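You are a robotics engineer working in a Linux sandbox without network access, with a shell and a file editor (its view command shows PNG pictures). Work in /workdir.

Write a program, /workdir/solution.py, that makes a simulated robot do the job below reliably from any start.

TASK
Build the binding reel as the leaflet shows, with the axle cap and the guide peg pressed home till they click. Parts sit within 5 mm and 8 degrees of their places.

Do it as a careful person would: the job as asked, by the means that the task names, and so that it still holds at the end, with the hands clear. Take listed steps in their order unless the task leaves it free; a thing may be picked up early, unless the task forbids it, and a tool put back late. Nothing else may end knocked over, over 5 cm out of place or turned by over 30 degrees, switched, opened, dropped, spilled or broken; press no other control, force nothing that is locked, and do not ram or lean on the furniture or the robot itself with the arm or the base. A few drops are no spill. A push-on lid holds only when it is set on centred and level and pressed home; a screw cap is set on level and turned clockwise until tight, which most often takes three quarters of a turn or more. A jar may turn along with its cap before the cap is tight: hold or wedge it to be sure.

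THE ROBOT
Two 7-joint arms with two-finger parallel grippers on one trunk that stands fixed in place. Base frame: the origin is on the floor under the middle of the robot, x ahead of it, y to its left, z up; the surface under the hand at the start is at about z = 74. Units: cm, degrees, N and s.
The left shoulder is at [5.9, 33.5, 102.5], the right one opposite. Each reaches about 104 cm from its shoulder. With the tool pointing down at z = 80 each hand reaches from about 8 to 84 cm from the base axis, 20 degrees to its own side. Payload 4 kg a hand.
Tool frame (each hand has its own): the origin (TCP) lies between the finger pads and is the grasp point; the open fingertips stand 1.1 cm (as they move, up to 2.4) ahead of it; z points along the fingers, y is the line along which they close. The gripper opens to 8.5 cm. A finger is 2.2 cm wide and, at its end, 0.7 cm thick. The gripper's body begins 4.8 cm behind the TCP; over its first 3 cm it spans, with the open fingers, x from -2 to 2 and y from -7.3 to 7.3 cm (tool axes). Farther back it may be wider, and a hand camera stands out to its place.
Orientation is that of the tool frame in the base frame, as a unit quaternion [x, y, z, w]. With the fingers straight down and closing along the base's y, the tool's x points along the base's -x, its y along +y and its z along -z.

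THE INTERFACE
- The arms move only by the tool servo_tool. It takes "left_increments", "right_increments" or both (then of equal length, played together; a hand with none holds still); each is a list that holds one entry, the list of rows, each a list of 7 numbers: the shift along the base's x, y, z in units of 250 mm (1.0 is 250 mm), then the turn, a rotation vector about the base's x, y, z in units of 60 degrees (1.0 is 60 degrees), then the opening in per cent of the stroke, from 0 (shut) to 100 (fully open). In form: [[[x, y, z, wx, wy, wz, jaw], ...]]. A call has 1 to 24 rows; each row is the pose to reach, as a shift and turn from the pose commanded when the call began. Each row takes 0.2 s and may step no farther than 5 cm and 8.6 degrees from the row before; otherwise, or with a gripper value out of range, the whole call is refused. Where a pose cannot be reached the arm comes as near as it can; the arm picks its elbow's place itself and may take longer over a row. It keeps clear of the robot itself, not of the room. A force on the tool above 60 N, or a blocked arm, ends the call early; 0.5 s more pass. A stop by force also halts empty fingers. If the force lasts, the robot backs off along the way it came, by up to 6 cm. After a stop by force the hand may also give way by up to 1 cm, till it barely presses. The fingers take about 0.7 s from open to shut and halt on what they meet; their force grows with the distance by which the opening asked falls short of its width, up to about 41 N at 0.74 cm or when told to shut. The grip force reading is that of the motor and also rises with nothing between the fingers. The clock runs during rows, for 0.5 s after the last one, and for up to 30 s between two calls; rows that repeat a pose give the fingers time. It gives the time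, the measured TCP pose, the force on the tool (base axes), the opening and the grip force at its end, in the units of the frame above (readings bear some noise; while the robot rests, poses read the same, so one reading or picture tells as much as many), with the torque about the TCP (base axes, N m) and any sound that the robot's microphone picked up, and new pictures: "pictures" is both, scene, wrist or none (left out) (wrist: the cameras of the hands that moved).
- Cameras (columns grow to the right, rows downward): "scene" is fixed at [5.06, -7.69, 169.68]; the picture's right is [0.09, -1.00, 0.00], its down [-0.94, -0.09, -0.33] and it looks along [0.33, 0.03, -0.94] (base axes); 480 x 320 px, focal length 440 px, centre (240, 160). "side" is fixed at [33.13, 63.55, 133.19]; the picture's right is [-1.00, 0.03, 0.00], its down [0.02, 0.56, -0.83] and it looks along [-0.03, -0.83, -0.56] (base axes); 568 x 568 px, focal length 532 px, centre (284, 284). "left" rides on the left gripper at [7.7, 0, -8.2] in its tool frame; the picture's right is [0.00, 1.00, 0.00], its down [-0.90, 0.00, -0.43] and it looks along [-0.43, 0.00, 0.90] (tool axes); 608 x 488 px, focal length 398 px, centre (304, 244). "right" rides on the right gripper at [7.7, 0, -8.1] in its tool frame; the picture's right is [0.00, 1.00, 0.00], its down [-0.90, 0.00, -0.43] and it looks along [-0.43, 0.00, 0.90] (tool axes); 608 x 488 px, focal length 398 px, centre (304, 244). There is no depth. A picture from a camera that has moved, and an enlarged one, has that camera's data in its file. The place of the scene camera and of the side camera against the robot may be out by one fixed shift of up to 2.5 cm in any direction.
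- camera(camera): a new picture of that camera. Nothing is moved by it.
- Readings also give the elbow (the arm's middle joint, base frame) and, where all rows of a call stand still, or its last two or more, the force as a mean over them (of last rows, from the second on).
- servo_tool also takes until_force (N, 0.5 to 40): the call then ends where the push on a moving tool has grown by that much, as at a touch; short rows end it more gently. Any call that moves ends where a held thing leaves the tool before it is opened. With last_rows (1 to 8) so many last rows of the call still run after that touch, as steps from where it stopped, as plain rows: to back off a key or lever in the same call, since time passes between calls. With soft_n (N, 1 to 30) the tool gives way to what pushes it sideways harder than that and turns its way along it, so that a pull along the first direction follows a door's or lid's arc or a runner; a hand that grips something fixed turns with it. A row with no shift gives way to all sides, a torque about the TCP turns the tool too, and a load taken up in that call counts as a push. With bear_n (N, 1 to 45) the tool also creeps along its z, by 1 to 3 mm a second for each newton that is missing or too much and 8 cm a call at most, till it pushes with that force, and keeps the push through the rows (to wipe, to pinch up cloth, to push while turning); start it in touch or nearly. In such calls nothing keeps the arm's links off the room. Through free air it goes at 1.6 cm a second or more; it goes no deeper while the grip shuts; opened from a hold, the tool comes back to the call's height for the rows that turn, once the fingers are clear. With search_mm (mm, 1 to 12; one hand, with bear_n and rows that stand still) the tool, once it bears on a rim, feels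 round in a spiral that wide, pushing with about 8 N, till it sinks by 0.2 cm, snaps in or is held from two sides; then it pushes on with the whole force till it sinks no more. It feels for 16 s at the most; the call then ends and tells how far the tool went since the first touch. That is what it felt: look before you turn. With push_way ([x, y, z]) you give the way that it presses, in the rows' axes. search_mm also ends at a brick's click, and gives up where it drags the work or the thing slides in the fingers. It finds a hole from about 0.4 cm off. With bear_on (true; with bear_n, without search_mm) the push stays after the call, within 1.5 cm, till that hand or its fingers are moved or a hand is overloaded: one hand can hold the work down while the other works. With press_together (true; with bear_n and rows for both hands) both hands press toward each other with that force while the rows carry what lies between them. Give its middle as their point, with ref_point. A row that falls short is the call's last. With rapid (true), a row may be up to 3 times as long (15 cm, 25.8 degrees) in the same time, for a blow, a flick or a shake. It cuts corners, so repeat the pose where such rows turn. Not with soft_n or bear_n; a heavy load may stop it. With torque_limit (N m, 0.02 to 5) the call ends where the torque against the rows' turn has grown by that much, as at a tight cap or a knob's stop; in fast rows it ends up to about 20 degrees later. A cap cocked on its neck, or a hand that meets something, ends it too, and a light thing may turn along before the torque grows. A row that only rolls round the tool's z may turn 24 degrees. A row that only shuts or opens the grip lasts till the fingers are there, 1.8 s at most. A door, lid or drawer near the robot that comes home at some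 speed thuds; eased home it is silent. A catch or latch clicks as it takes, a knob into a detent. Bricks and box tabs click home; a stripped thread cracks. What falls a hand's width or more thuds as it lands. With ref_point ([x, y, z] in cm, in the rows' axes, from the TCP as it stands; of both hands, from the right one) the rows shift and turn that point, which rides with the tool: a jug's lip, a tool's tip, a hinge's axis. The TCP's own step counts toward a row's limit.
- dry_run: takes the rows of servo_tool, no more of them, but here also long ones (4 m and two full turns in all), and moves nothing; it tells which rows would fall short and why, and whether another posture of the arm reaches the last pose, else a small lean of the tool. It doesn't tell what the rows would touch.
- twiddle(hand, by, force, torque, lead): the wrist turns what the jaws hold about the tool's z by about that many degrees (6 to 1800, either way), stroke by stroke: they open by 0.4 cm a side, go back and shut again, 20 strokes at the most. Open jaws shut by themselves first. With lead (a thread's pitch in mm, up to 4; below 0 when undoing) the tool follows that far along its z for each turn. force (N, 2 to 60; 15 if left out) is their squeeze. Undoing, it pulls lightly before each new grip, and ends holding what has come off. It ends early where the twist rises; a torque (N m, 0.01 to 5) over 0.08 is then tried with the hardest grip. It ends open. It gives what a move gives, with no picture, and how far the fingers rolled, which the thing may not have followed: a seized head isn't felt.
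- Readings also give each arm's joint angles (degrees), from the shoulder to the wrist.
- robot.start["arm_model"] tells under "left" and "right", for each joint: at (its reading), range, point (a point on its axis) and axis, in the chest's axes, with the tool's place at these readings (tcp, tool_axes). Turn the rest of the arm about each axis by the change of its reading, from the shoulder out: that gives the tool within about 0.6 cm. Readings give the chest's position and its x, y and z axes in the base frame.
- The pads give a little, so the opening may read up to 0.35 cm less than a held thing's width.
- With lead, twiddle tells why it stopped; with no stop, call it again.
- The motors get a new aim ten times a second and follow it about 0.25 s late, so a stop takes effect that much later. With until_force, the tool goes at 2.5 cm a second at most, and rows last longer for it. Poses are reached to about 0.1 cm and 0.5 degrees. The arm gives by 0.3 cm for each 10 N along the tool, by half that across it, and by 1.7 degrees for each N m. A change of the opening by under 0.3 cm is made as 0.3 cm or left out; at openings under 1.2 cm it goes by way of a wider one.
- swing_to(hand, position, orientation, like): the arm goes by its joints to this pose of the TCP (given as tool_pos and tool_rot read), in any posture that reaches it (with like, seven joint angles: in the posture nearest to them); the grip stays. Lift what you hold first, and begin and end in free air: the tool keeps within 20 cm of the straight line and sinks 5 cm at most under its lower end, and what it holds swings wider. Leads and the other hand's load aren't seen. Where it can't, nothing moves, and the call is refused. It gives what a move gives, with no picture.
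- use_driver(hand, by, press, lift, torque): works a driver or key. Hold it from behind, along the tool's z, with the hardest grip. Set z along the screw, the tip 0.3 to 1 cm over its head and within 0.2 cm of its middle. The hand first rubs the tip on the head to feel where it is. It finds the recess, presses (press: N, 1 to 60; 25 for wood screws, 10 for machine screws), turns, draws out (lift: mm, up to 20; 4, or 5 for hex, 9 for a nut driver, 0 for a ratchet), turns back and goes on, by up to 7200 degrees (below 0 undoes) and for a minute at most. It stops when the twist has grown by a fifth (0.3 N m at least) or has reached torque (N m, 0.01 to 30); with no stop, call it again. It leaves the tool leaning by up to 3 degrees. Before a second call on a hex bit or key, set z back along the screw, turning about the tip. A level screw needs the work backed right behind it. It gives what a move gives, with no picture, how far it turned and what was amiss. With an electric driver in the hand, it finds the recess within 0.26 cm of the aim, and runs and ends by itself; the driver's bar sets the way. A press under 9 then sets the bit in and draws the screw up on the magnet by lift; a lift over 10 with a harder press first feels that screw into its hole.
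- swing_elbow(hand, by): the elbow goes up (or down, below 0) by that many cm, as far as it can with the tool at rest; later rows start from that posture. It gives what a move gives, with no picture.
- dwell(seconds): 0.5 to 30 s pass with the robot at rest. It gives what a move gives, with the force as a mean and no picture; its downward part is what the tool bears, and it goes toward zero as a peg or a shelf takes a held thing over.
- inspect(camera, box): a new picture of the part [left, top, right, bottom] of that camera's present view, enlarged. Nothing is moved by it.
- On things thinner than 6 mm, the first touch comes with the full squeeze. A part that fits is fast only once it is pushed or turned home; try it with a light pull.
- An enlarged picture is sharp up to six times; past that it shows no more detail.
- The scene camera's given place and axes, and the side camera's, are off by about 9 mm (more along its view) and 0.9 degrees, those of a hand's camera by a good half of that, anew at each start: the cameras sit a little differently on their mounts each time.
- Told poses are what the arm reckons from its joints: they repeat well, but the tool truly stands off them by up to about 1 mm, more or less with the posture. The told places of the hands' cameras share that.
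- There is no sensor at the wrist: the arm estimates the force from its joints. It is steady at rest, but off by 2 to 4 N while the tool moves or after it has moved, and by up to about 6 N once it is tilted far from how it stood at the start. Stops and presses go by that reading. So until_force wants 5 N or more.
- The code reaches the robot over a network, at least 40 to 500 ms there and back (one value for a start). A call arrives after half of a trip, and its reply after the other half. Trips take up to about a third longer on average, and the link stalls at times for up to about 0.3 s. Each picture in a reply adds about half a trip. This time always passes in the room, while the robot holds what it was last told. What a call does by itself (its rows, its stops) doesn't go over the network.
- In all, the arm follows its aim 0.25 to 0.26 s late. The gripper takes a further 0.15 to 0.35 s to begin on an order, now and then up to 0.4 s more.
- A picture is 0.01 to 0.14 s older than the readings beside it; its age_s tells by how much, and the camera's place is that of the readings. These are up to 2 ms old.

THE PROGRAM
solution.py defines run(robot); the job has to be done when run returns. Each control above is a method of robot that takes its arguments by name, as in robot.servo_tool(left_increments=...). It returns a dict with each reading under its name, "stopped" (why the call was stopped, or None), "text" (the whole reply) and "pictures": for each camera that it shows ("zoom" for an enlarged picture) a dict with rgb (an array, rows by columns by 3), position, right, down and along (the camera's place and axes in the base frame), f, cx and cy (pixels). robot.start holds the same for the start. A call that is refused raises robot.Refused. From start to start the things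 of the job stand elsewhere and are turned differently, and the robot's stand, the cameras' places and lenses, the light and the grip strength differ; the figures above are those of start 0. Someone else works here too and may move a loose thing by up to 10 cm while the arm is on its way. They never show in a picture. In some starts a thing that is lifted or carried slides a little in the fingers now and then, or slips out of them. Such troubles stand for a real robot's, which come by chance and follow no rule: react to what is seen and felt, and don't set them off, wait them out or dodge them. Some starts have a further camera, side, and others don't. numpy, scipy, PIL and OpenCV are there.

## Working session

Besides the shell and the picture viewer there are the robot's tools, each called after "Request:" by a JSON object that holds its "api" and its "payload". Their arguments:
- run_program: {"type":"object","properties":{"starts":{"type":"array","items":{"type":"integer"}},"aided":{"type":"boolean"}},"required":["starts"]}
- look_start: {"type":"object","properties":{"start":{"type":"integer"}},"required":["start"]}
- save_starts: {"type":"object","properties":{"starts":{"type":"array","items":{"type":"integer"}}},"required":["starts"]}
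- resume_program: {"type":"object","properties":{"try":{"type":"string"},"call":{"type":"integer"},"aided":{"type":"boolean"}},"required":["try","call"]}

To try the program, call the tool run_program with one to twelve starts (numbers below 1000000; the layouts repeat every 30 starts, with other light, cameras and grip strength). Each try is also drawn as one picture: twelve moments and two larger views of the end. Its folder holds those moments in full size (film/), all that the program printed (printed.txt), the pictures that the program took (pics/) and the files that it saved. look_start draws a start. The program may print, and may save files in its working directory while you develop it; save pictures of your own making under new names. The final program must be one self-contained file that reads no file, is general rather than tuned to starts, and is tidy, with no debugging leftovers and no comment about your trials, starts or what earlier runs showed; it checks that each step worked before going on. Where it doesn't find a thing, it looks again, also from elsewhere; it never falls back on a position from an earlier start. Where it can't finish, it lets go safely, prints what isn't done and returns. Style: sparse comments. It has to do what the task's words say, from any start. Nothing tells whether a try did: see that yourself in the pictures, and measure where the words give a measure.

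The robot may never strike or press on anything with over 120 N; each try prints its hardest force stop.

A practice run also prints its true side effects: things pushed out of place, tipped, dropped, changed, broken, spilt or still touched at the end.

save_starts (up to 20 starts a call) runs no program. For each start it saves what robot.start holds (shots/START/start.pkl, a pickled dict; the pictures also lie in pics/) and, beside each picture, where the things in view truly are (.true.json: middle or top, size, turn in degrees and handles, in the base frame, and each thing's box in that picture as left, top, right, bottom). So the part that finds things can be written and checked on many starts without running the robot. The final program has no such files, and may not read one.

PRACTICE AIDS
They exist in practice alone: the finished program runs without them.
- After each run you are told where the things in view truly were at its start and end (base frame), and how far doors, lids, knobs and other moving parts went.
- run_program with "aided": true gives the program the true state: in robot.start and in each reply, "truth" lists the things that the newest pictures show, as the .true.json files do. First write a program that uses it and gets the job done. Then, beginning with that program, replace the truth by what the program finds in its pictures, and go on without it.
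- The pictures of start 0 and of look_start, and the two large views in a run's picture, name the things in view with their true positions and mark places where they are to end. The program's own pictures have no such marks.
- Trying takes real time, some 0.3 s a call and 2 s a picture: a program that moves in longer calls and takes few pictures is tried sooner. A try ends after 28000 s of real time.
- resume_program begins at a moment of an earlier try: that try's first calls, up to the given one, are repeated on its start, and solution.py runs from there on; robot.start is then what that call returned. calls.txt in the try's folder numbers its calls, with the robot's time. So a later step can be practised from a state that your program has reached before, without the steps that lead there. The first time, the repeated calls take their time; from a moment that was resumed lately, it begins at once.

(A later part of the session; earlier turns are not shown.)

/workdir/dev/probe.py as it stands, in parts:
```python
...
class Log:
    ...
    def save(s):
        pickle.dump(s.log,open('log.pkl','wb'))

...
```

```bash
cd /workdir; python3 -c "
from PIL import Image, ImageDraw
names='289_zoom 297_left 298_zoom 305_zoom 308_left 344_left 345_zoom 352_zoom 380_zoom 384_zoom 424_left 425_zoom'.split()
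W,H=400,320
m=Image.new('RGB',(W*4,H*3))
for i,n in enumerate(names):
    im=Image.open(f'runs/045_start134/pics/{n}.png').convert('RGB'); im.thumbnail((W,H)); ImageDraw.Draw(im).text((4,4),n,fill=(255,255,0)); m.paste(im,((i%4)*W,(i//4)*H))
m.save('/tmp/m134.png')
"; sed -n 1700,1856p solution.py
```

```text
                aims[h] = likewise(aims[h], now, goals[h])
            home = self.clicked
            self.servo({h: [goal] * 2 for h, goal in goals.items()})
            force = max((rest[h] - self.forces[h]) @ ways[h] for h in ways)
            closed = sum((self.tools[h] - began[h])[:3, 3] @ ways[h] for h in ways)
            if home or self.stopped or force > 48 or closed > stroke + .45:
                break
        if not self.stopped:
            slack = {h: likewise(self.tools[h], aims[h], self.tools[h]) for h in ways}
            self.servo({h: [between(self.tools[h], slack[h], k / 4) for k in range(1, 5)] for h in ways})

    def assume(self, part, short):
        part.rest_on(self.base, moved(part.world(), self.way(part) * (self.offset(part)[0] - short)))

    def secure(self, part):
        """Checks a part that has been put in, and pushes it the rest of the way."""
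        for _ in range(4):
            short = self.measure(part, .1)[0]
            if short < KINDS[part.name].home + .2 * self.clicked and (self.clicked or part.name not in ('cap', 'peg')):
                return
            self.push_home(part)
        raise Trouble(f'the {part.name} is not home')

    def fetch(self, part):
        """Grips a part so that it can go in; if no grip does, lays it another way instead."""
        kind, hover = KINDS[part.name], self.stages(part)[0][0]
        seats, strokes = [self.seat(part) @ turn for turn in kind.seats], (0, hover / 2, hover + 1.8)
        if len(self.misses) > 2 and part.parent not in self.things:
            self.nudge(part)
            raise Trouble(f'the {part.name} gave no hold where it lay')
        plan = self.plan(part, part.world(), seats, strokes)
        if plan:
            self.take(part, plan)
            self.spin, self.clicked = kind.seats[plan.after], False
            return
        free = self.free_poses(part)
        for goals in ([T for T in free if self.plan(part, T, seats, strokes)], free):
            plan = self.plan(part, part.world(), goals)
            if plan:
                self.take(part, plan)
                self.set_down(goals[plan.after])
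                break
        else:
            self.nudge(part)
        raise Trouble(f'the {part.name} lay awkwardly')

    def set_base(self):
        """Brings the base to the middle of the board, with its slots to the right."""
        distance, turn = apart(self.base.local, WORK_PLACE)
        if distance < 6 and turn < 15:
            return
        goal = self.board.local @ WORK_PLACE
        plan = self.plan(self.base, self.base.world(), [goal])
        if not plan:
            raise Trouble('there is no grip on the base')
        self.take(self.base, plan)
        self.set_down(goal)
        if not self.refit(self.base, [self.look(plan.hand)], .6):
            raise Trouble('the base is not where it was set down')

    def mount(self, part):
        if not self.held:
            self.spin = None
            if not self.on(self.base):
                self.set_base()
            if part.parent is not self.base:
                self.fetch(part)
        if self.held:
            self.insert(part)
        self.secure(part)

    def review(self, part):
        """Looks the board over, and finds out anew where the holders, the base and the part are."""
        loose = not self.held and part.parent not in self.things
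        views = self.overlook(put(self.board.local, grid((-28, 29, 8), (-13, 14, 13), (2, 3))), 46)
        things, self.things = self.things, [body for body in self.things if body is not part or not loose]
        for stand in self.on(self.board):
            if not self.refit(stand, views, .4):
                self.hunt_stand(stand, views)
        self.things = things
        if not self.held:
            holder, place = self.packed[part]
            self.find(part, views, [part.world(), holder.world() @ place, self.seat(part)])
            short, aside, turn = self.offset(part)
            if short < self.stages(part)[-1 - (part.name == 'axle')][0] - .6 and aside < .7 and turn < 25:
                part.rest_on(self.base, part.world())
            elif norm(self.middle(part) - put(holder.world() @ place, part.shape.middle)) < .6:
                part.rest_on(holder, part.world())
            self.stand_clear()

    def free_hands(self, keep):
        """Draws the hands out of the work; a held part is put back, unless it may be kept and sits well."""
        if self.held:
            hand, part = self.held.hand, self.held.part
            self.read(self.robot.dwell(seconds=1))
            if self.emptied() or self.clicked:
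                self.release()
            elif self.spin is not None:
                short, aside, _ = self.offset(part)
                if aside < 1.5 and short < self.stages(part)[0][0] + 1:
                    self.shift(hand, -self.way(part) * (self.stages(part)[0][0] + 1.8 - short), .4, until_force=15)
        self.unbrace()
        if self.held and not (keep and self.spin is not None and self.grip_is_good()):
            self.put_back()
        self.stand_clear()

    def misfits(self):
        """Looks the whole reel over; gives the parts that do not seem to be in their places."""
        views = self.overlook(put(self.base.world(), grid((-7, 12, 3), (-6, 7, 4), (3, 14, 5))), 32)
        fit = best_fit(views, self.things, self.slack(.1))
        return [part for part in self.order if max(self.offset(part)[:2]) > .45 or self.offset(part)[2] > 7
                or (fit.quality[part] < .4 and fit.extent[part] > 2 * part.shape.radius)]

    def persist(self, part):
        """Mounts a part; after each setback, takes stock and goes on from there."""
        self.setbacks, self.clicked = 0, part in self.done
        self.done -= {part}
        while part not in self.done:
            try:
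                if self.setbacks:
                    self.free_hands(keep=self.setbacks % 2)
                    self.review(part)
                self.mount(part)
                self.done.add(part)
            except Exception as trouble:
                self.setbacks += 1
                if self.setbacks > 15:
                    raise
                print(f'Trying again: {trouble}')

    def build(self):
        self.survey()
        uprights, axle, discs, roll, cap, peg = ([b for b in self.things if b.name == name]
                                                 for name in ('upright', 'axle', 'disc', 'roll', 'cap', 'peg'))
        self.order = uprights + axle + discs[:1] + roll + discs[1:] + cap + peg
        self.assemble()

    def assemble(self):
        for part in self.order[len(self.done):]:
            self.persist(part)
        for part in self.misfits():
            self.persist(part)


def run(robot):
    job = Job(robot)
    try:
        job.build()
        print('The reel is built.')
    except Exception as trouble:
        missing = [part.name for part in job.order if part not in job.done]
        print(f'Stopped: {trouble}. Not fitted:', ', '.join(missing) or ('none' if job.order else 'all parts'))
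    for _ in range(3):
        try:
            return job.free_hands(keep=False)
        except Exception as trouble:
            print(f'The hands are not clear: {trouble}')
```

View /tmp/m134.png

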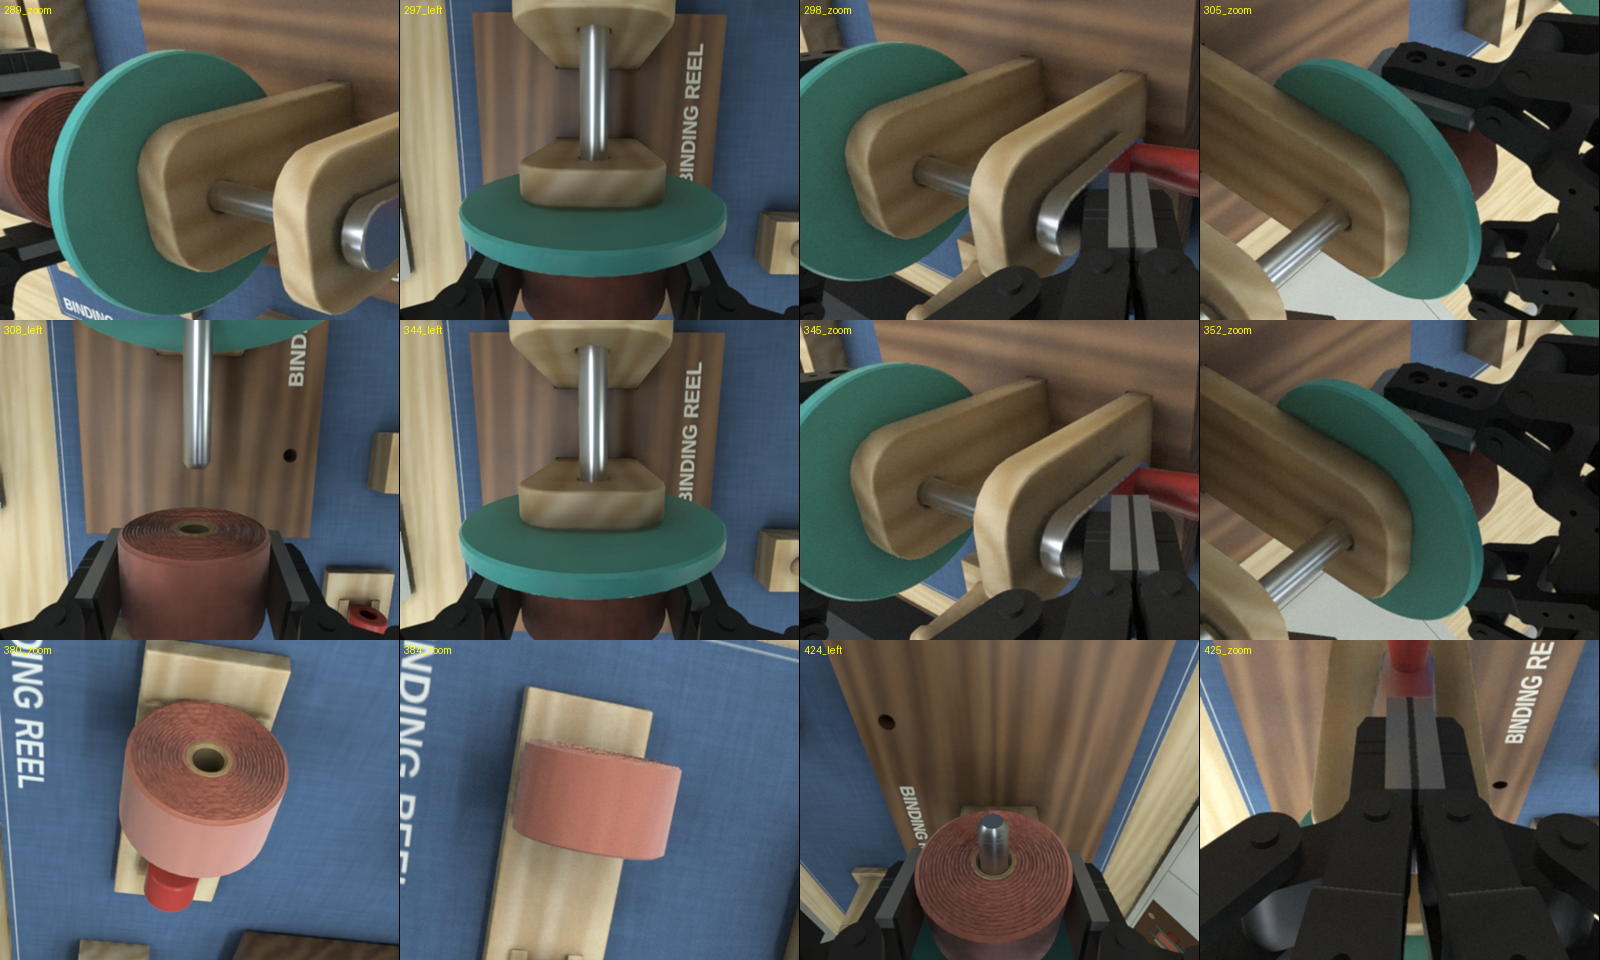

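Request:
{"api": "run_program", "payload": {"starts": [140,141,142,143,144,145,146,147,148,149]}}

```text
start 140: the program ran to its end; ended at 693 s after 516 calls; force stops 0; side effects: none; picture: runs/046_start140/film.png
truly, at the start (base frame, cm): reel base middle [57.5, 0.7, 76.1], turned -92.0 degrees; reel upright middle [60.4, -17.6, 80.8], turned -92.0 degrees; reel upright middle [60.3, -23.2, 80.8], turned -92.0 degrees; crank axle middle [44.4, -18.4, 79.0], turned -91.0 degrees; reel disc middle [61.8, 24.6, 79.6], turned 1.0 degrees; reel disc middle [61.7, 20.6, 79.6], turned 0.0 degrees; coral binding roll middle [45.9, 26.1, 78.3], turned 62.0 degrees; axle cap middle [45.6, 18.1, 76.8], turned 167.0 degrees; guide peg middle [43.2, 6.2, 79.0], turned -92.0 degrees; disc holder middle [61.8, 22.6, 76.1], turned -92.0 degrees; roll rest middle [45.8, 22.1, 75.3], turned -92.0 degrees; axle rest middle [44.5, -16.9, 78.0], turned -92.0 degrees; peg holder middle [43.2, 6.2, 75.8], turned -92.0 degrees; blue project board middle [52.6, 1.9, 74.4], turned -92.0 degrees; upright holder middle [60.3, -20.4, 75.6], turned -92.0 degrees; binding reel leaflet middle [84.0, -2.7, 87.3], turned -91.0 degrees
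truly, at the end (base frame, cm): reel base middle [57.5, 0.7, 76.1], turned -92.0 degrees; reel upright middle [57.5, -1.3, 81.0], turned -92.0 degrees; reel upright middle [57.3, -6.8, 81.0], turned -92.0 degrees; crank axle middle [57.4, -3.0, 82.7], turned 109.0 degrees; reel disc middle [57.6, 3.4, 84.5], turned 177.0 degrees; reel disc middle [57.5, -0.4, 84.5], turned 178.0 degrees; coral binding roll middle [57.5, 1.5, 84.5], turned -1.0 degrees; axle cap middle [57.6, 5.0, 84.5], turned 177.0 degrees; guide peg middle [51.9, 5.4, 79.6], turned -91.0 degrees; axle rest middle [44.5, -16.9, 78.0], turned -92.0 degrees; roll rest middle [45.8, 22.1, 75.3], turned -92.0 degrees; upright holder middle [60.4, -20.4, 75.6], turned -92.0 degrees; disc holder middle [61.8, 22.6, 76.1], turned -92.0 degrees; peg holder middle [43.2, 6.2, 75.8], turned -92.0 degrees; blue project board middle [52.6, 1.9, 74.4], turned -92.0 degrees
The reel is built.

start 141: the program ran to its end; ended at 588 s after 426 calls; force stops 0; side effects: none; picture: runs/046_start141/film.png
truly, at the start (base frame, cm): reel base middle [63.6, 7.2, 76.1], turned -87.0 degrees; reel upright middle [65.0, -13.2, 80.8], turned -91.0 degrees; reel upright middle [64.9, -18.8, 80.8], turned -91.0 degrees; crank axle middle [48.9, -14.3, 79.0], turned -88.0 degrees; reel disc middle [65.6, 29.0, 79.6], turned 4.0 degrees; reel disc middle [65.5, 25.0, 79.6], turned 4.0 degrees; coral binding roll middle [49.6, 30.2, 78.3], turned 58.0 degrees; axle cap middle [49.5, 22.2, 76.8], turned 168.0 degrees; guide peg middle [47.3, 10.3, 79.0], turned -91.0 degrees; axle rest middle [49.0, -12.8, 78.0], turned -91.0 degrees; roll rest middle [49.6, 26.2, 75.3], turned -91.0 degrees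; peg holder middle [47.3, 10.3, 75.8], turned -91.0 degrees; blue project board middle [56.7, 6.1, 74.4], turned -91.0 degrees; upright holder middle [64.9, -16.0, 75.6], turned -91.0 degrees; disc holder middle [65.6, 27.0, 76.1], turned -91.0 degrees
truly, at the end (base frame, cm): reel base middle [63.6, 7.2, 76.1], turned -87.0 degrees; reel upright middle [63.7, 5.2, 81.0], turned -86.0 degrees; reel upright middle [64.0, -0.2, 81.0], turned -87.0 degrees; crank axle middle [63.9, 3.4, 82.7], turned 173.0 degrees; reel disc middle [63.4, 9.9, 84.5], turned 5.0 degrees; reel disc middle [63.7, 6.1, 84.5], turned 5.0 degrees; coral binding roll middle [63.5, 8.0, 84.5], turned 5.0 degrees; axle cap middle [63.3, 11.3, 84.5], turned -177.0 degrees; guide peg middle [57.5, 11.3, 79.6], turned -102.0 degrees; axle rest middle [49.0, -12.8, 78.0], turned -91.0 degrees; roll rest middle [49.6, 26.2, 75.3], turned -91.0 degrees; upright holder middle [64.9, -16.0, 75.6], turned -91.0 degrees; disc holder middle [65.6, 27.0, 76.1], turned -91.0 degrees; peg holder middle [47.3, 10.3, 75.8], turned -91.0 degrees; blue project board middle [56.8, 6.1, 74.4], turned -91.0 degrees
The reel is built.

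start 142: the program ran to its end; ended at 584 s after 451 calls; force stops 0; side effects: none; picture: runs/046_start142/film.png
truly, at the start (base frame, cm): reel base middle [60.8, -5.6, 76.1], turned -89.0 degrees; reel upright middle [64.5, -23.8, 80.8], turned -89.0 degrees; reel upright middle [64.6, -29.4, 80.8], turned -89.0 degrees; crank axle middle [48.6, -25.3, 79.0], turned -88.0 degrees; reel disc middle [63.9, 18.4, 79.6], turned 3.0 degrees; reel disc middle [63.9, 14.4, 79.6], turned 3.0 degrees; coral binding roll middle [47.9, 19.2, 78.3], turned 65.0 degrees; axle cap middle [48.0, 11.2, 76.8], turned 170.0 degrees; guide peg middle [46.2, -0.9, 79.0], turned -89.0 degrees; roll rest middle [47.9, 15.2, 75.3], turned -89.0 degrees; disc holder middle [63.9, 16.4, 76.1], turned -89.0 degrees; axle rest middle [48.5, -23.8, 78.0], turned -89.0 degrees; peg holder middle [46.2, -0.9, 75.8], turned -89.0 degrees; upright holder middle [64.6, -26.6, 75.6], turned -89.0 degrees; blue project board middle [55.7, -4.7, 74.4], turned -89.0 degrees
truly, at the end (base frame, cm): reel base middle [60.8, -5.6, 76.1], turned -89.0 degrees; reel upright middle [60.8, -7.7, 81.0], turned -89.0 degrees; reel upright middle [60.9, -13.1, 81.0], turned -89.0 degrees; crank axle middle [60.8, -9.6, 82.7], turned 136.0 degrees; reel disc middle [60.7, -2.9, 84.5], turned 4.0 degrees; reel disc middle [60.8, -6.7, 84.5], turned -179.0 degrees; coral binding roll middle [60.7, -4.8, 84.5], turned -180.0 degrees; axle cap middle [60.7, -1.6, 84.5], turned -180.0 degrees; guide peg middle [54.9, -1.3, 79.6], turned -89.0 degrees; axle rest middle [48.5, -23.8, 78.0], turned -89.0 degrees; roll rest middle [48.0, 15.2, 75.3], turned -89.0 degrees; disc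 holder middle [63.9, 16.4, 76.1], turned -89.0 degrees; upright holder middle [64.6, -26.6, 75.6], turned -89.0 degrees; peg holder middle [46.2, -0.8, 75.8], turned -89.0 degrees; blue project board middle [55.7, -4.7, 74.4], turned -89.0 degrees
The reel is built.

start 143: the program ran to its end; ended at 552 s after 436 calls; force stops 0; side effects: none; picture: runs/046_start143/film.png
truly, at the start (base frame, cm): reel base middle [46.7, -0.4, 76.1], turned -88.0 degrees; reel upright middle [50.9, -18.4, 80.8], turned -88.0 degrees; reel upright middle [51.1, -24.0, 80.8], turned -88.0 degrees; crank axle middle [35.0, -20.3, 79.0], turned -87.0 degrees; reel disc middle [49.3, 23.7, 79.6], turned 5.0 degrees; reel disc middle [49.4, 19.7, 79.6], turned 4.0 degrees; coral binding roll middle [33.3, 24.1, 78.3], turned 66.0 degrees; axle cap middle [33.6, 16.1, 76.8], turned 171.0 degrees; guide peg middle [32.0, 4.1, 79.0], turned -88.0 degrees; disc holder middle [49.4, 21.7, 76.1], turned -88.0 degrees; axle rest middle [34.9, -18.8, 78.0], turned -88.0 degrees; upright holder middle [51.0, -21.2, 75.6], turned -88.0 degrees; blue project board middle [41.7, 0.4, 74.4], turned -88.0 degrees; roll rest middle [33.4, 20.1, 75.3], turned -88.0 degrees; peg holder middle [32.0, 4.1, 75.8], turned -88.0 degrees; binding reel leaflet middle [73.1, 8.6, 87.3], turned -80.0 degrees
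truly, at the end (base frame, cm): reel base middle [46.7, -0.4, 76.1], turned -88.0 degrees; reel upright middle [46.8, -2.4, 81.0], turned -88.0 degrees; reel upright middle [47.0, -7.9, 81.0], turned -88.0 degrees; crank axle middle [46.9, -4.2, 82.7], turned 134.0 degrees; reel disc middle [46.6, 2.3, 84.5], turned 8.0 degrees; reel disc middle [46.8, -1.5, 84.5], turned 7.0 degrees; coral binding roll middle [46.7, 0.4, 84.5], turned -178.0 degrees; axle cap middle [46.6, 3.7, 84.5], turned -179.0 degrees; guide peg middle [40.7, 3.8, 79.6], turned -88.0 degrees; disc holder middle [49.4, 21.8, 76.1], turned -88.0 degrees; upright holder middle [51.0, -21.2, 75.6], turned -88.0 degrees; axle rest middle [34.9, -18.8, 78.0], turned -88.0 degrees; roll rest middle [33.5, 20.1, 75.3], turned -88.0 degrees; binding reel leaflet middle [73.1, 8.6, 87.3], turned -80.0 degrees; peg holder middle [32.0, 4.1, 75.8], turned -88.0 degrees; blue project board middle [41.7, 0.4, 74.4], turned -88.0 degrees
The reel is built.

start 144: the program ran to its end; ended at 533 s after 435 calls; force stops 0; side effects: none; picture: runs/046_start144/film.png
truly, at the start (base frame, cm): reel base middle [54.0, -5.4, 76.1], turned -90.0 degrees; reel upright middle [54.3, -22.3, 80.8], turned -92.0 degrees; reel upright middle [54.2, -27.9, 80.8], turned -92.0 degrees; crank axle middle [38.3, -23.1, 79.0], turned -89.0 degrees; reel disc middle [55.7, 19.9, 79.6], turned -1.0 degrees; reel disc middle [55.5, 15.9, 79.6], turned -1.0 degrees; coral binding roll middle [39.7, 21.4, 78.3], turned 52.0 degrees; axle cap middle [39.4, 13.4, 76.8], turned 167.0 degrees; guide peg middle [37.1, 1.4, 79.0], turned -92.0 degrees; disc holder middle [55.6, 17.9, 76.1], turned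 -92.0 degrees; upright holder middle [54.2, -25.1, 75.6], turned -92.0 degrees; axle rest middle [38.3, -21.6, 78.0], turned -92.0 degrees; roll rest middle [39.6, 17.4, 75.3], turned -92.0 degrees; blue project board middle [46.4, -2.9, 74.4], turned -92.0 degrees; peg holder middle [37.1, 1.4, 75.8], turned -92.0 degrees; binding reel leaflet middle [78.9, -2.3, 87.3], turned -103.0 degrees
truly, at the end (base frame, cm): reel base middle [54.0, -5.4, 76.1], turned -90.0 degrees; reel upright middle [54.0, -7.4, 81.0], turned -90.0 degrees; reel upright middle [54.0, -12.9, 81.0], turned -90.0 degrees; crank axle middle [54.0, -9.2, 82.7], turned 119.0 degrees; reel disc middle [54.0, -2.7, 84.5], turned 11.0 degrees; reel disc middle [54.0, -6.5, 84.5], turned 180.0 degrees; coral binding roll middle [54.0, -4.6, 84.5], turned 180.0 degrees; axle cap middle [54.0, -1.2, 84.5], turned 178.0 degrees; guide peg middle [48.2, -1.0, 79.6], turned -106.0 degrees; disc holder middle [55.6, 17.8, 76.1], turned -91.0 degrees; upright holder middle [54.3, -25.1, 75.6], turned -92.0 degrees; roll rest middle [39.6, 17.4, 75.3], turned -92.0 degrees; axle rest middle [38.2, -21.6, 78.0], turned -92.0 degrees; peg holder middle [37.1, 1.5, 75.8], turned -92.0 degrees; blue project board middle [46.4, -2.9, 74.4], turned -92.0 degrees
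The reel is built.

start 145: the program ran to its end; ended at 524 s after 437 calls; force stops 0; side effects: none; picture: runs/046_start145/film.png
truly, at the start (base frame, cm): reel base middle [56.8, -0.9, 76.1], turned -87.0 degrees; reel upright middle [61.4, -18.9, 80.8], turned -87.0 degrees; reel upright middle [61.7, -24.5, 80.8], turned -87.0 degrees; crank axle middle [45.5, -21.1, 79.0], turned -85.0 degrees; reel disc middle [59.0, 23.2, 79.6], turned 6.0 degrees; reel disc middle [59.2, 19.3, 79.6], turned 6.0 degrees; coral binding roll middle [42.9, 23.3, 78.3], turned 67.0 degrees; axle cap middle [43.4, 15.4, 76.8], turned 172.0 degrees; guide peg middle [42.1, 3.3, 79.0], turned -87.0 degrees; axle rest middle [45.4, -19.6, 78.0], turned -87.0 degrees; roll rest middle [43.2, 19.3, 75.3], turned -87.0 degrees; disc holder middle [59.1, 21.2, 76.1], turned -87.0 degrees; upright holder middle [61.5, -21.7, 75.6], turned -87.0 degrees; peg holder middle [42.1, 3.3, 75.8], turned -87.0 degrees; blue project board middle [51.8, -0.2, 74.4], turned -87.0 degrees
truly, at the end (base frame, cm): reel base middle [56.8, -0.9, 76.1], turned -87.0 degrees; reel upright middle [57.0, -2.9, 81.0], turned -87.0 degrees; reel upright middle [57.3, -8.4, 81.0], turned -87.0 degrees; crank axle middle [57.1, -4.7, 82.7], turned 152.0 degrees; reel disc middle [56.8, 1.8, 84.5], turned -179.0 degrees; reel disc middle [57.0, -2.0, 84.5], turned 12.0 degrees; coral binding roll middle [56.9, -0.1, 84.5], turned -177.0 degrees; axle cap middle [56.7, 3.2, 84.5], turned 176.0 degrees; guide peg middle [50.8, 3.2, 79.6], turned -87.0 degrees; axle rest middle [45.4, -19.6, 78.0], turned -87.0 degrees; disc holder middle [59.1, 21.3, 76.1], turned -87.0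 degrees; roll rest middle [43.2, 19.4, 75.3], turned -87.0 degrees; upright holder middle [61.5, -21.7, 75.6], turned -87.0 degrees; peg holder middle [42.1, 3.2, 75.8], turned -87.0 degrees; blue project board middle [51.8, -0.2, 74.4], turned -87.0 degrees
The reel is built.

start 146: the program ran to its end; ended at 477 s after 428 calls; force stops 0; side effects: none; picture: runs/046_start146/film.png
truly, at the start (base frame, cm): reel base middle [64.0, -7.8, 76.1], turned -96.0 degrees; reel upright middle [65.6, -23.7, 80.8], turned -92.0 degrees; reel upright middle [65.4, -29.3, 80.8], turned -92.0 degrees; crank axle middle [49.6, -24.5, 79.0], turned -89.0 degrees; reel disc middle [66.9, 18.5, 79.6], turned -2.0 degrees; reel disc middle [66.8, 14.5, 79.6], turned -2.0 degrees; coral binding roll middle [50.9, 20.0, 78.3], turned 56.0 degrees; axle cap middle [50.7, 12.0, 76.8], turned 167.0 degrees; guide peg middle [48.3, 0.0, 79.0], turned -92.0 degrees; roll rest middle [50.8, 16.0, 75.3], turned -92.0 degrees; disc holder middle [66.8, 16.5, 76.1], turned -92.0 degrees; axle rest middle [49.6, -23.0, 78.0], turned -92.0 degrees; peg holder middle [48.3, 0.0, 75.8], turned -92.0 degrees; blue project board middle [57.7, -4.3, 74.4], turned -92.0 degrees; upright holder middle [65.5, -26.5, 75.6], turned -92.0 degrees
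truly, at the end (base frame, cm): reel base middle [64.0, -7.8, 76.1], turned -96.0 degrees; reel upright middle [63.8, -9.8, 81.0], turned -96.0 degrees; reel upright middle [63.3, -15.2, 81.0], turned -96.0 degrees; crank axle middle [63.6, -11.7, 82.7], turned 50.0 degrees; reel disc middle [64.3, -5.1, 84.5], turned 174.0 degrees; reel disc middle [63.9, -8.8, 84.5], turned 174.0 degrees; coral binding roll middle [64.1, -7.0, 84.5], turned 174.0 degrees; axle cap middle [64.4, -3.8, 84.5], turned 174.0 degrees; guide peg middle [58.7, -2.8, 79.6], turned -65.0 degrees; axle rest middle [49.6, -23.0, 78.0], turned -92.0 degrees; roll rest middle [50.8, 16.0, 75.3], turned -92.0 degrees; upright holder middle [65.5, -26.5, 75.6], turned -92.0 degrees; disc holder middle [66.8, 16.5, 76.1], turned -92.0 degrees; peg holder middle [48.3, 0.0, 75.8], turned -92.0 degrees; blue project board middle [57.7, -4.3, 74.4], turned -92.0 degrees
The reel is built.

start 147: the program ran to its end; ended at 592 s after 416 calls; force stops 0; side effects: none; picture: runs/046_start147/film.png
truly, at the start (base frame, cm): reel base middle [48.0, -10.3, 76.1], turned -89.0 degrees; reel upright middle [51.7, -28.5, 80.8], turned -89.0 degrees; reel upright middle [51.8, -34.1, 80.8], turned -89.0 degrees; crank axle middle [35.8, -30.0, 79.0], turned -88.0 degrees; reel disc middle [51.2, 13.7, 79.6], turned 3.0 degrees; reel disc middle [51.3, 9.7, 79.6], turned 3.0 degrees; coral binding roll middle [35.2, 14.5, 78.3], turned 64.0 degrees; axle cap middle [35.3, 6.5, 76.8], turned 169.0 degrees; guide peg middle [33.5, -5.5, 79.0], turned -89.0 degrees; upright holder middle [51.8, -31.3, 75.6], turned -89.0 degrees; disc holder middle [51.2, 11.7, 76.1],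 turned -89.0 degrees; axle rest middle [35.7, -28.5, 78.0], turned -89.0 degrees; roll rest middle [35.3, 10.5, 75.3], turned -89.0 degrees; blue project board middle [43.0, -9.4, 74.4], turned -89.0 degrees; peg holder middle [33.5, -5.5, 75.8], turned -89.0 degrees; binding reel leaflet middle [72.2, -6.4, 87.3], turned -89.0 degrees
truly, at the end (base frame, cm): reel base middle [48.0, -10.3, 76.1], turned -89.0 degrees; reel upright middle [48.1, -12.4, 81.0], turned -89.0 degrees; reel upright middle [48.1, -17.9, 81.0], turned -89.0 degrees; crank axle middle [48.1, -14.2, 82.7], turned 133.0 degrees; reel disc middle [48.0, -7.6, 84.5], turned 175.0 degrees; reel disc middle [48.1, -11.4, 84.5], turned 2.0 degrees; coral binding roll middle [48.0, -9.5, 84.5], turned -180.0 degrees; axle cap middle [48.0, -6.2, 84.5], turned 179.0 degrees; guide peg middle [42.2, -6.0, 79.6], turned -74.0 degrees; disc holder middle [51.2, 11.7, 76.1], turned -89.0 degrees; upright holder middle [51.8, -31.3, 75.6], turned -89.0 degrees; axle rest middle [35.7, -28.5, 78.0], turned -89.0 degrees; roll rest middle [35.3, 10.5, 75.3], turned -89.0 degrees; binding reel leaflet middle [72.2, -6.4, 87.3], turned -89.0 degrees; peg holder middle [33.4, -5.5, 75.8], turned -89.0 degrees; blue project board middle [43.0, -9.4, 74.4], turned -89.0 degrees
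The reel is built.

start 148: the program ran to its end; ended at 585 s after 454 calls; force stops 0; side effects: none; picture: runs/046_start148/film.png
truly, at the start (base frame, cm): reel base middle [61.3, -10.7, 76.1], turned -91.0 degrees; reel upright middle [64.5, -29.0, 80.8], turned -91.0 degrees; reel upright middle [64.4, -34.6, 80.8], turned -91.0 degrees; crank axle middle [48.5, -30.0, 79.0], turned -90.0 degrees; reel disc middle [65.3, 13.2, 79.6], turned 1.0 degrees; reel disc middle [65.2, 9.2, 79.6], turned 1.0 degrees; coral binding roll middle [49.3, 14.5, 78.3], turned 63.0 degrees; axle cap middle [49.2, 6.5, 76.8], turned 168.0 degrees; guide peg middle [46.9, -5.5, 79.0], turned -91.0 degrees; axle rest middle [48.5, -28.5, 78.0], turned -91.0 degrees; roll rest middle [49.3, 10.5, 75.3], turned -91.0 degrees; upright holder middle [64.4, -31.8, 75.6], turned -91.0 degrees; peg holder middle [46.9, -5.5, 75.8], turned -91.0 degrees; disc holder middle [65.3, 11.2, 76.1], turned -91.0 degrees; blue project board middle [56.4, -9.6, 74.4], turned -91.0 degrees
truly, at the end (base frame, cm): reel base middle [61.3, -10.7, 76.1], turned -91.0 degrees; reel upright middle [61.3, -12.7, 81.0], turned -91.0 degrees; reel upright middle [61.2, -18.3, 81.0], turned -91.0 degrees; crank axle middle [61.3, -14.6, 82.7], turned 5.0 degrees; reel disc middle [61.5, -7.9, 84.5], turned 178.0 degrees; reel disc middle [61.4, -11.8, 84.5], turned 178.0 degrees; coral binding roll middle [61.4, -9.8, 84.5], turned 178.0 degrees; axle cap middle [61.5, -6.6, 84.5], turned 178.0 degrees; guide peg middle [55.7, -6.2, 79.6], turned -107.0 degrees; axle rest middle [48.5, -28.5, 78.0], turned -91.0 degrees; roll rest middle [49.3, 10.5, 75.3], turned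 -91.0 degrees; upright holder middle [64.4, -31.8, 75.6], turned -91.0 degrees; disc holder middle [65.3, 11.2, 76.1], turned -91.0 degrees; peg holder middle [46.9, -5.5, 75.8], turned -91.0 degrees; blue project board middle [56.4, -9.6, 74.4], turned -91.0 degrees
The reel is built.

start 149: the program ran to its end; ended at 547 s after 472 calls; force stops 0; side effects: none; picture: runs/046_start149/film.png
truly, at the start (base frame, cm): reel base middle [53.7, 0.9, 76.1], turned -94.0 degrees; reel upright middle [56.2, -22.7, 80.8], turned -89.0 degrees; reel upright middle [56.3, -28.3, 80.8], turned -89.0 degrees; crank axle middle [40.3, -24.2, 79.0], turned -87.0 degrees; reel disc middle [55.6, 19.5, 79.6], turned 10.0 degrees; reel disc middle [55.7, 15.5, 79.6], turned 10.0 degrees; coral binding roll middle [39.6, 20.3, 78.3], turned 62.0 degrees; axle cap middle [39.7, 12.3, 76.8], turned 169.0 degrees; guide peg middle [37.9, 0.3, 79.0], turned -89.0 degrees; disc holder middle [55.7, 17.5, 76.1], turned -89.0 degrees; roll rest middle [39.7, 16.3, 75.3], turned -89.0 degrees; axle rest middle [40.2, -22.7, 78.0], turned -89.0 degrees; upright holder middle [56.3, -25.5, 75.6], turned -89.0 degrees; blue project board middle [47.5, -3.6, 74.4], turned -89.0 degrees; peg holder middle [37.9, 0.3, 75.8], turned -89.0 degrees; binding reel leaflet middle [76.0, 7.7, 87.3], turned -89.0 degrees
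truly, at the end (base frame, cm): reel base middle [53.7, 0.9, 76.1], turned -94.0 degrees; reel upright middle [53.6, -1.1, 81.0], turned -94.0 degrees; reel upright middle [53.2, -6.5, 81.0], turned -94.0 degrees; crank axle middle [53.4, -2.9, 82.7], turned 127.0 degrees; reel disc middle [53.8, 3.6, 84.5], turned 172.0 degrees; reel disc middle [53.6, -0.2, 84.5], turned 142.0 degrees; coral binding roll middle [53.7, 1.7, 84.5], turned 176.0 degrees; axle cap middle [53.9, 5.0, 84.5], turned 42.0 degrees; guide peg middle [48.2, 5.7, 79.6], turned -79.0 degrees; disc holder middle [55.7, 17.6, 76.1], turned -89.0 degrees; upright holder middle [56.3, -25.5, 75.6], turned -89.0 degrees; axle rest middle [40.1, -22.7, 78.0], turned -89.0 degrees; roll rest middle [39.7, 16.3, 75.3], turned -89.0 degrees; binding reel leaflet middle [76.0, 7.7, 87.3], turned -89.0 degrees; peg holder middle [37.9, 0.3, 75.8], turned -89.0 degrees; blue project board middle [47.5, -3.6, 74.4], turned -89.0 degrees
Trying again: the upright slipped from the fingers
The reel is built.
```

```bash
cd /workdir; cmp solution.py dev/final_v1.py && echo same; for d in runs/044_* runs/045_* runs/046_*; do if [ $(wc -l < $d/printed.txt) -gt 1 ]; then echo "== $d"; cat $d/printed.txt; fi; done; grep -L "The reel is built" runs/04[456]_*/printed.txt; python3 -c "
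from PIL import Image, ImageDraw
import glob,os
fs=sorted(glob.glob('runs/046_start149/pics/*.png'))
sel=fs[-6:]
W,H=530,425
m=Image.new('RGB',(W*3,H*2))
for i,n in enumerate(sel):
    im=Image.open(n).convert('RGB'); im.thumbnail((W,H)); ImageDraw.Draw(im).text((4,4),os.path.basename(n),fill=(255,255,0)); m.paste(im,((i%3)*W,(i//3)*H))
m.save('/tmp/m149.png')
"
```

```text
same
== runs/044_start121
Trying again: the upright has slid in the fingers
Trying again: the upright was not gripped
The reel is built.
== runs/045_start134
Trying again: the roll is not seen where it should be
Trying again: the roll is not seen where it should be
The reel is built.
== runs/045_start137
Trying again: the upright has slid in the fingers
The reel is built.
== runs/045_start138
Trying again: the disc slipped from the fingers
The reel is built.
== runs/046_start149
Trying again: the upright slipped from the fingers
The reel is built.
```

View /tmp/m149.png

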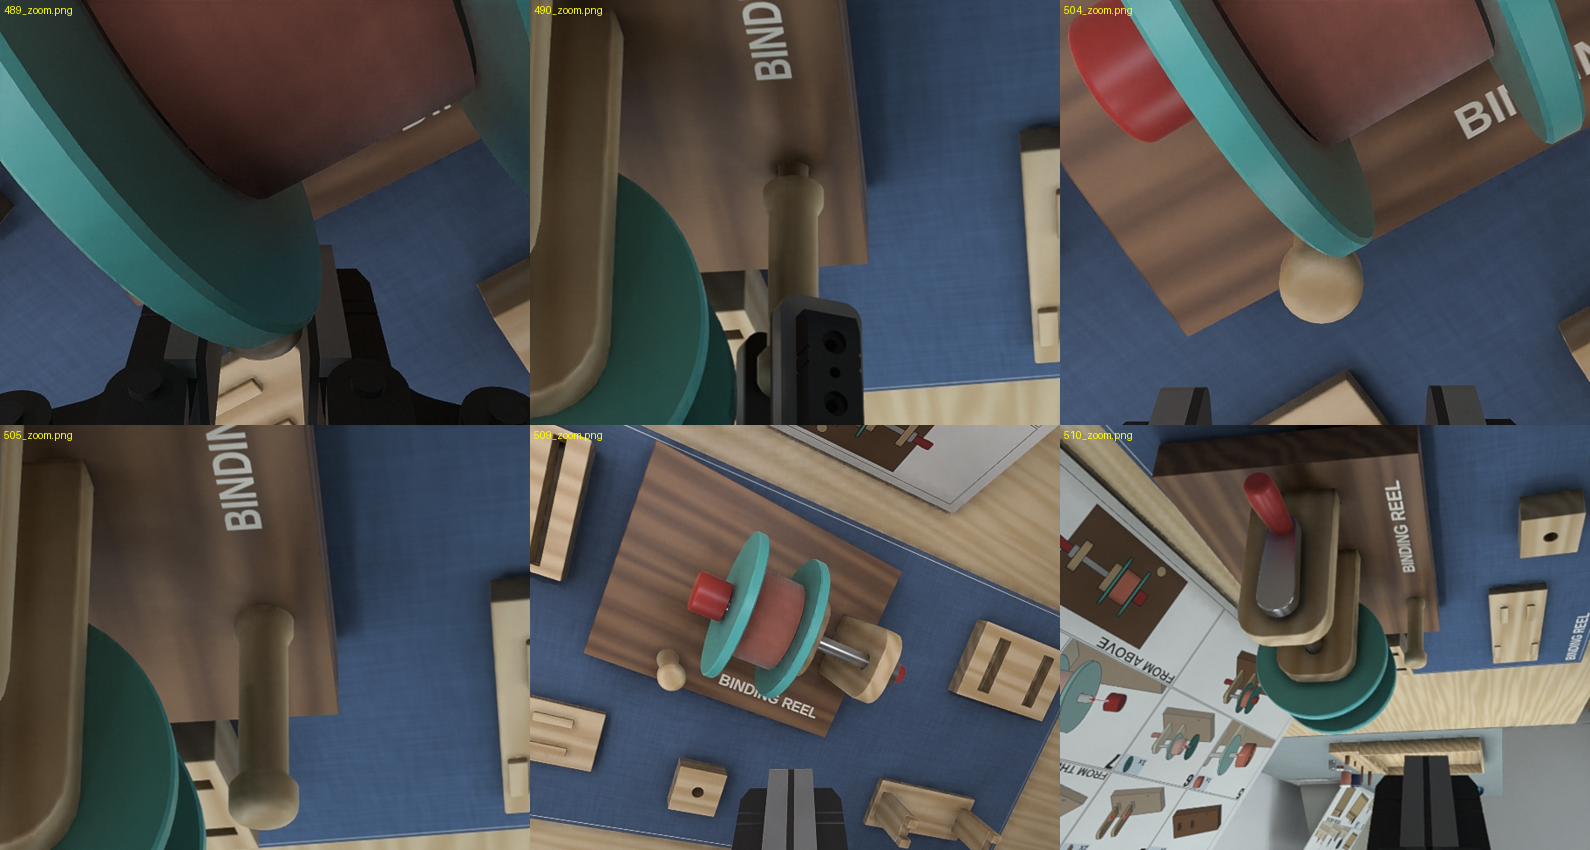

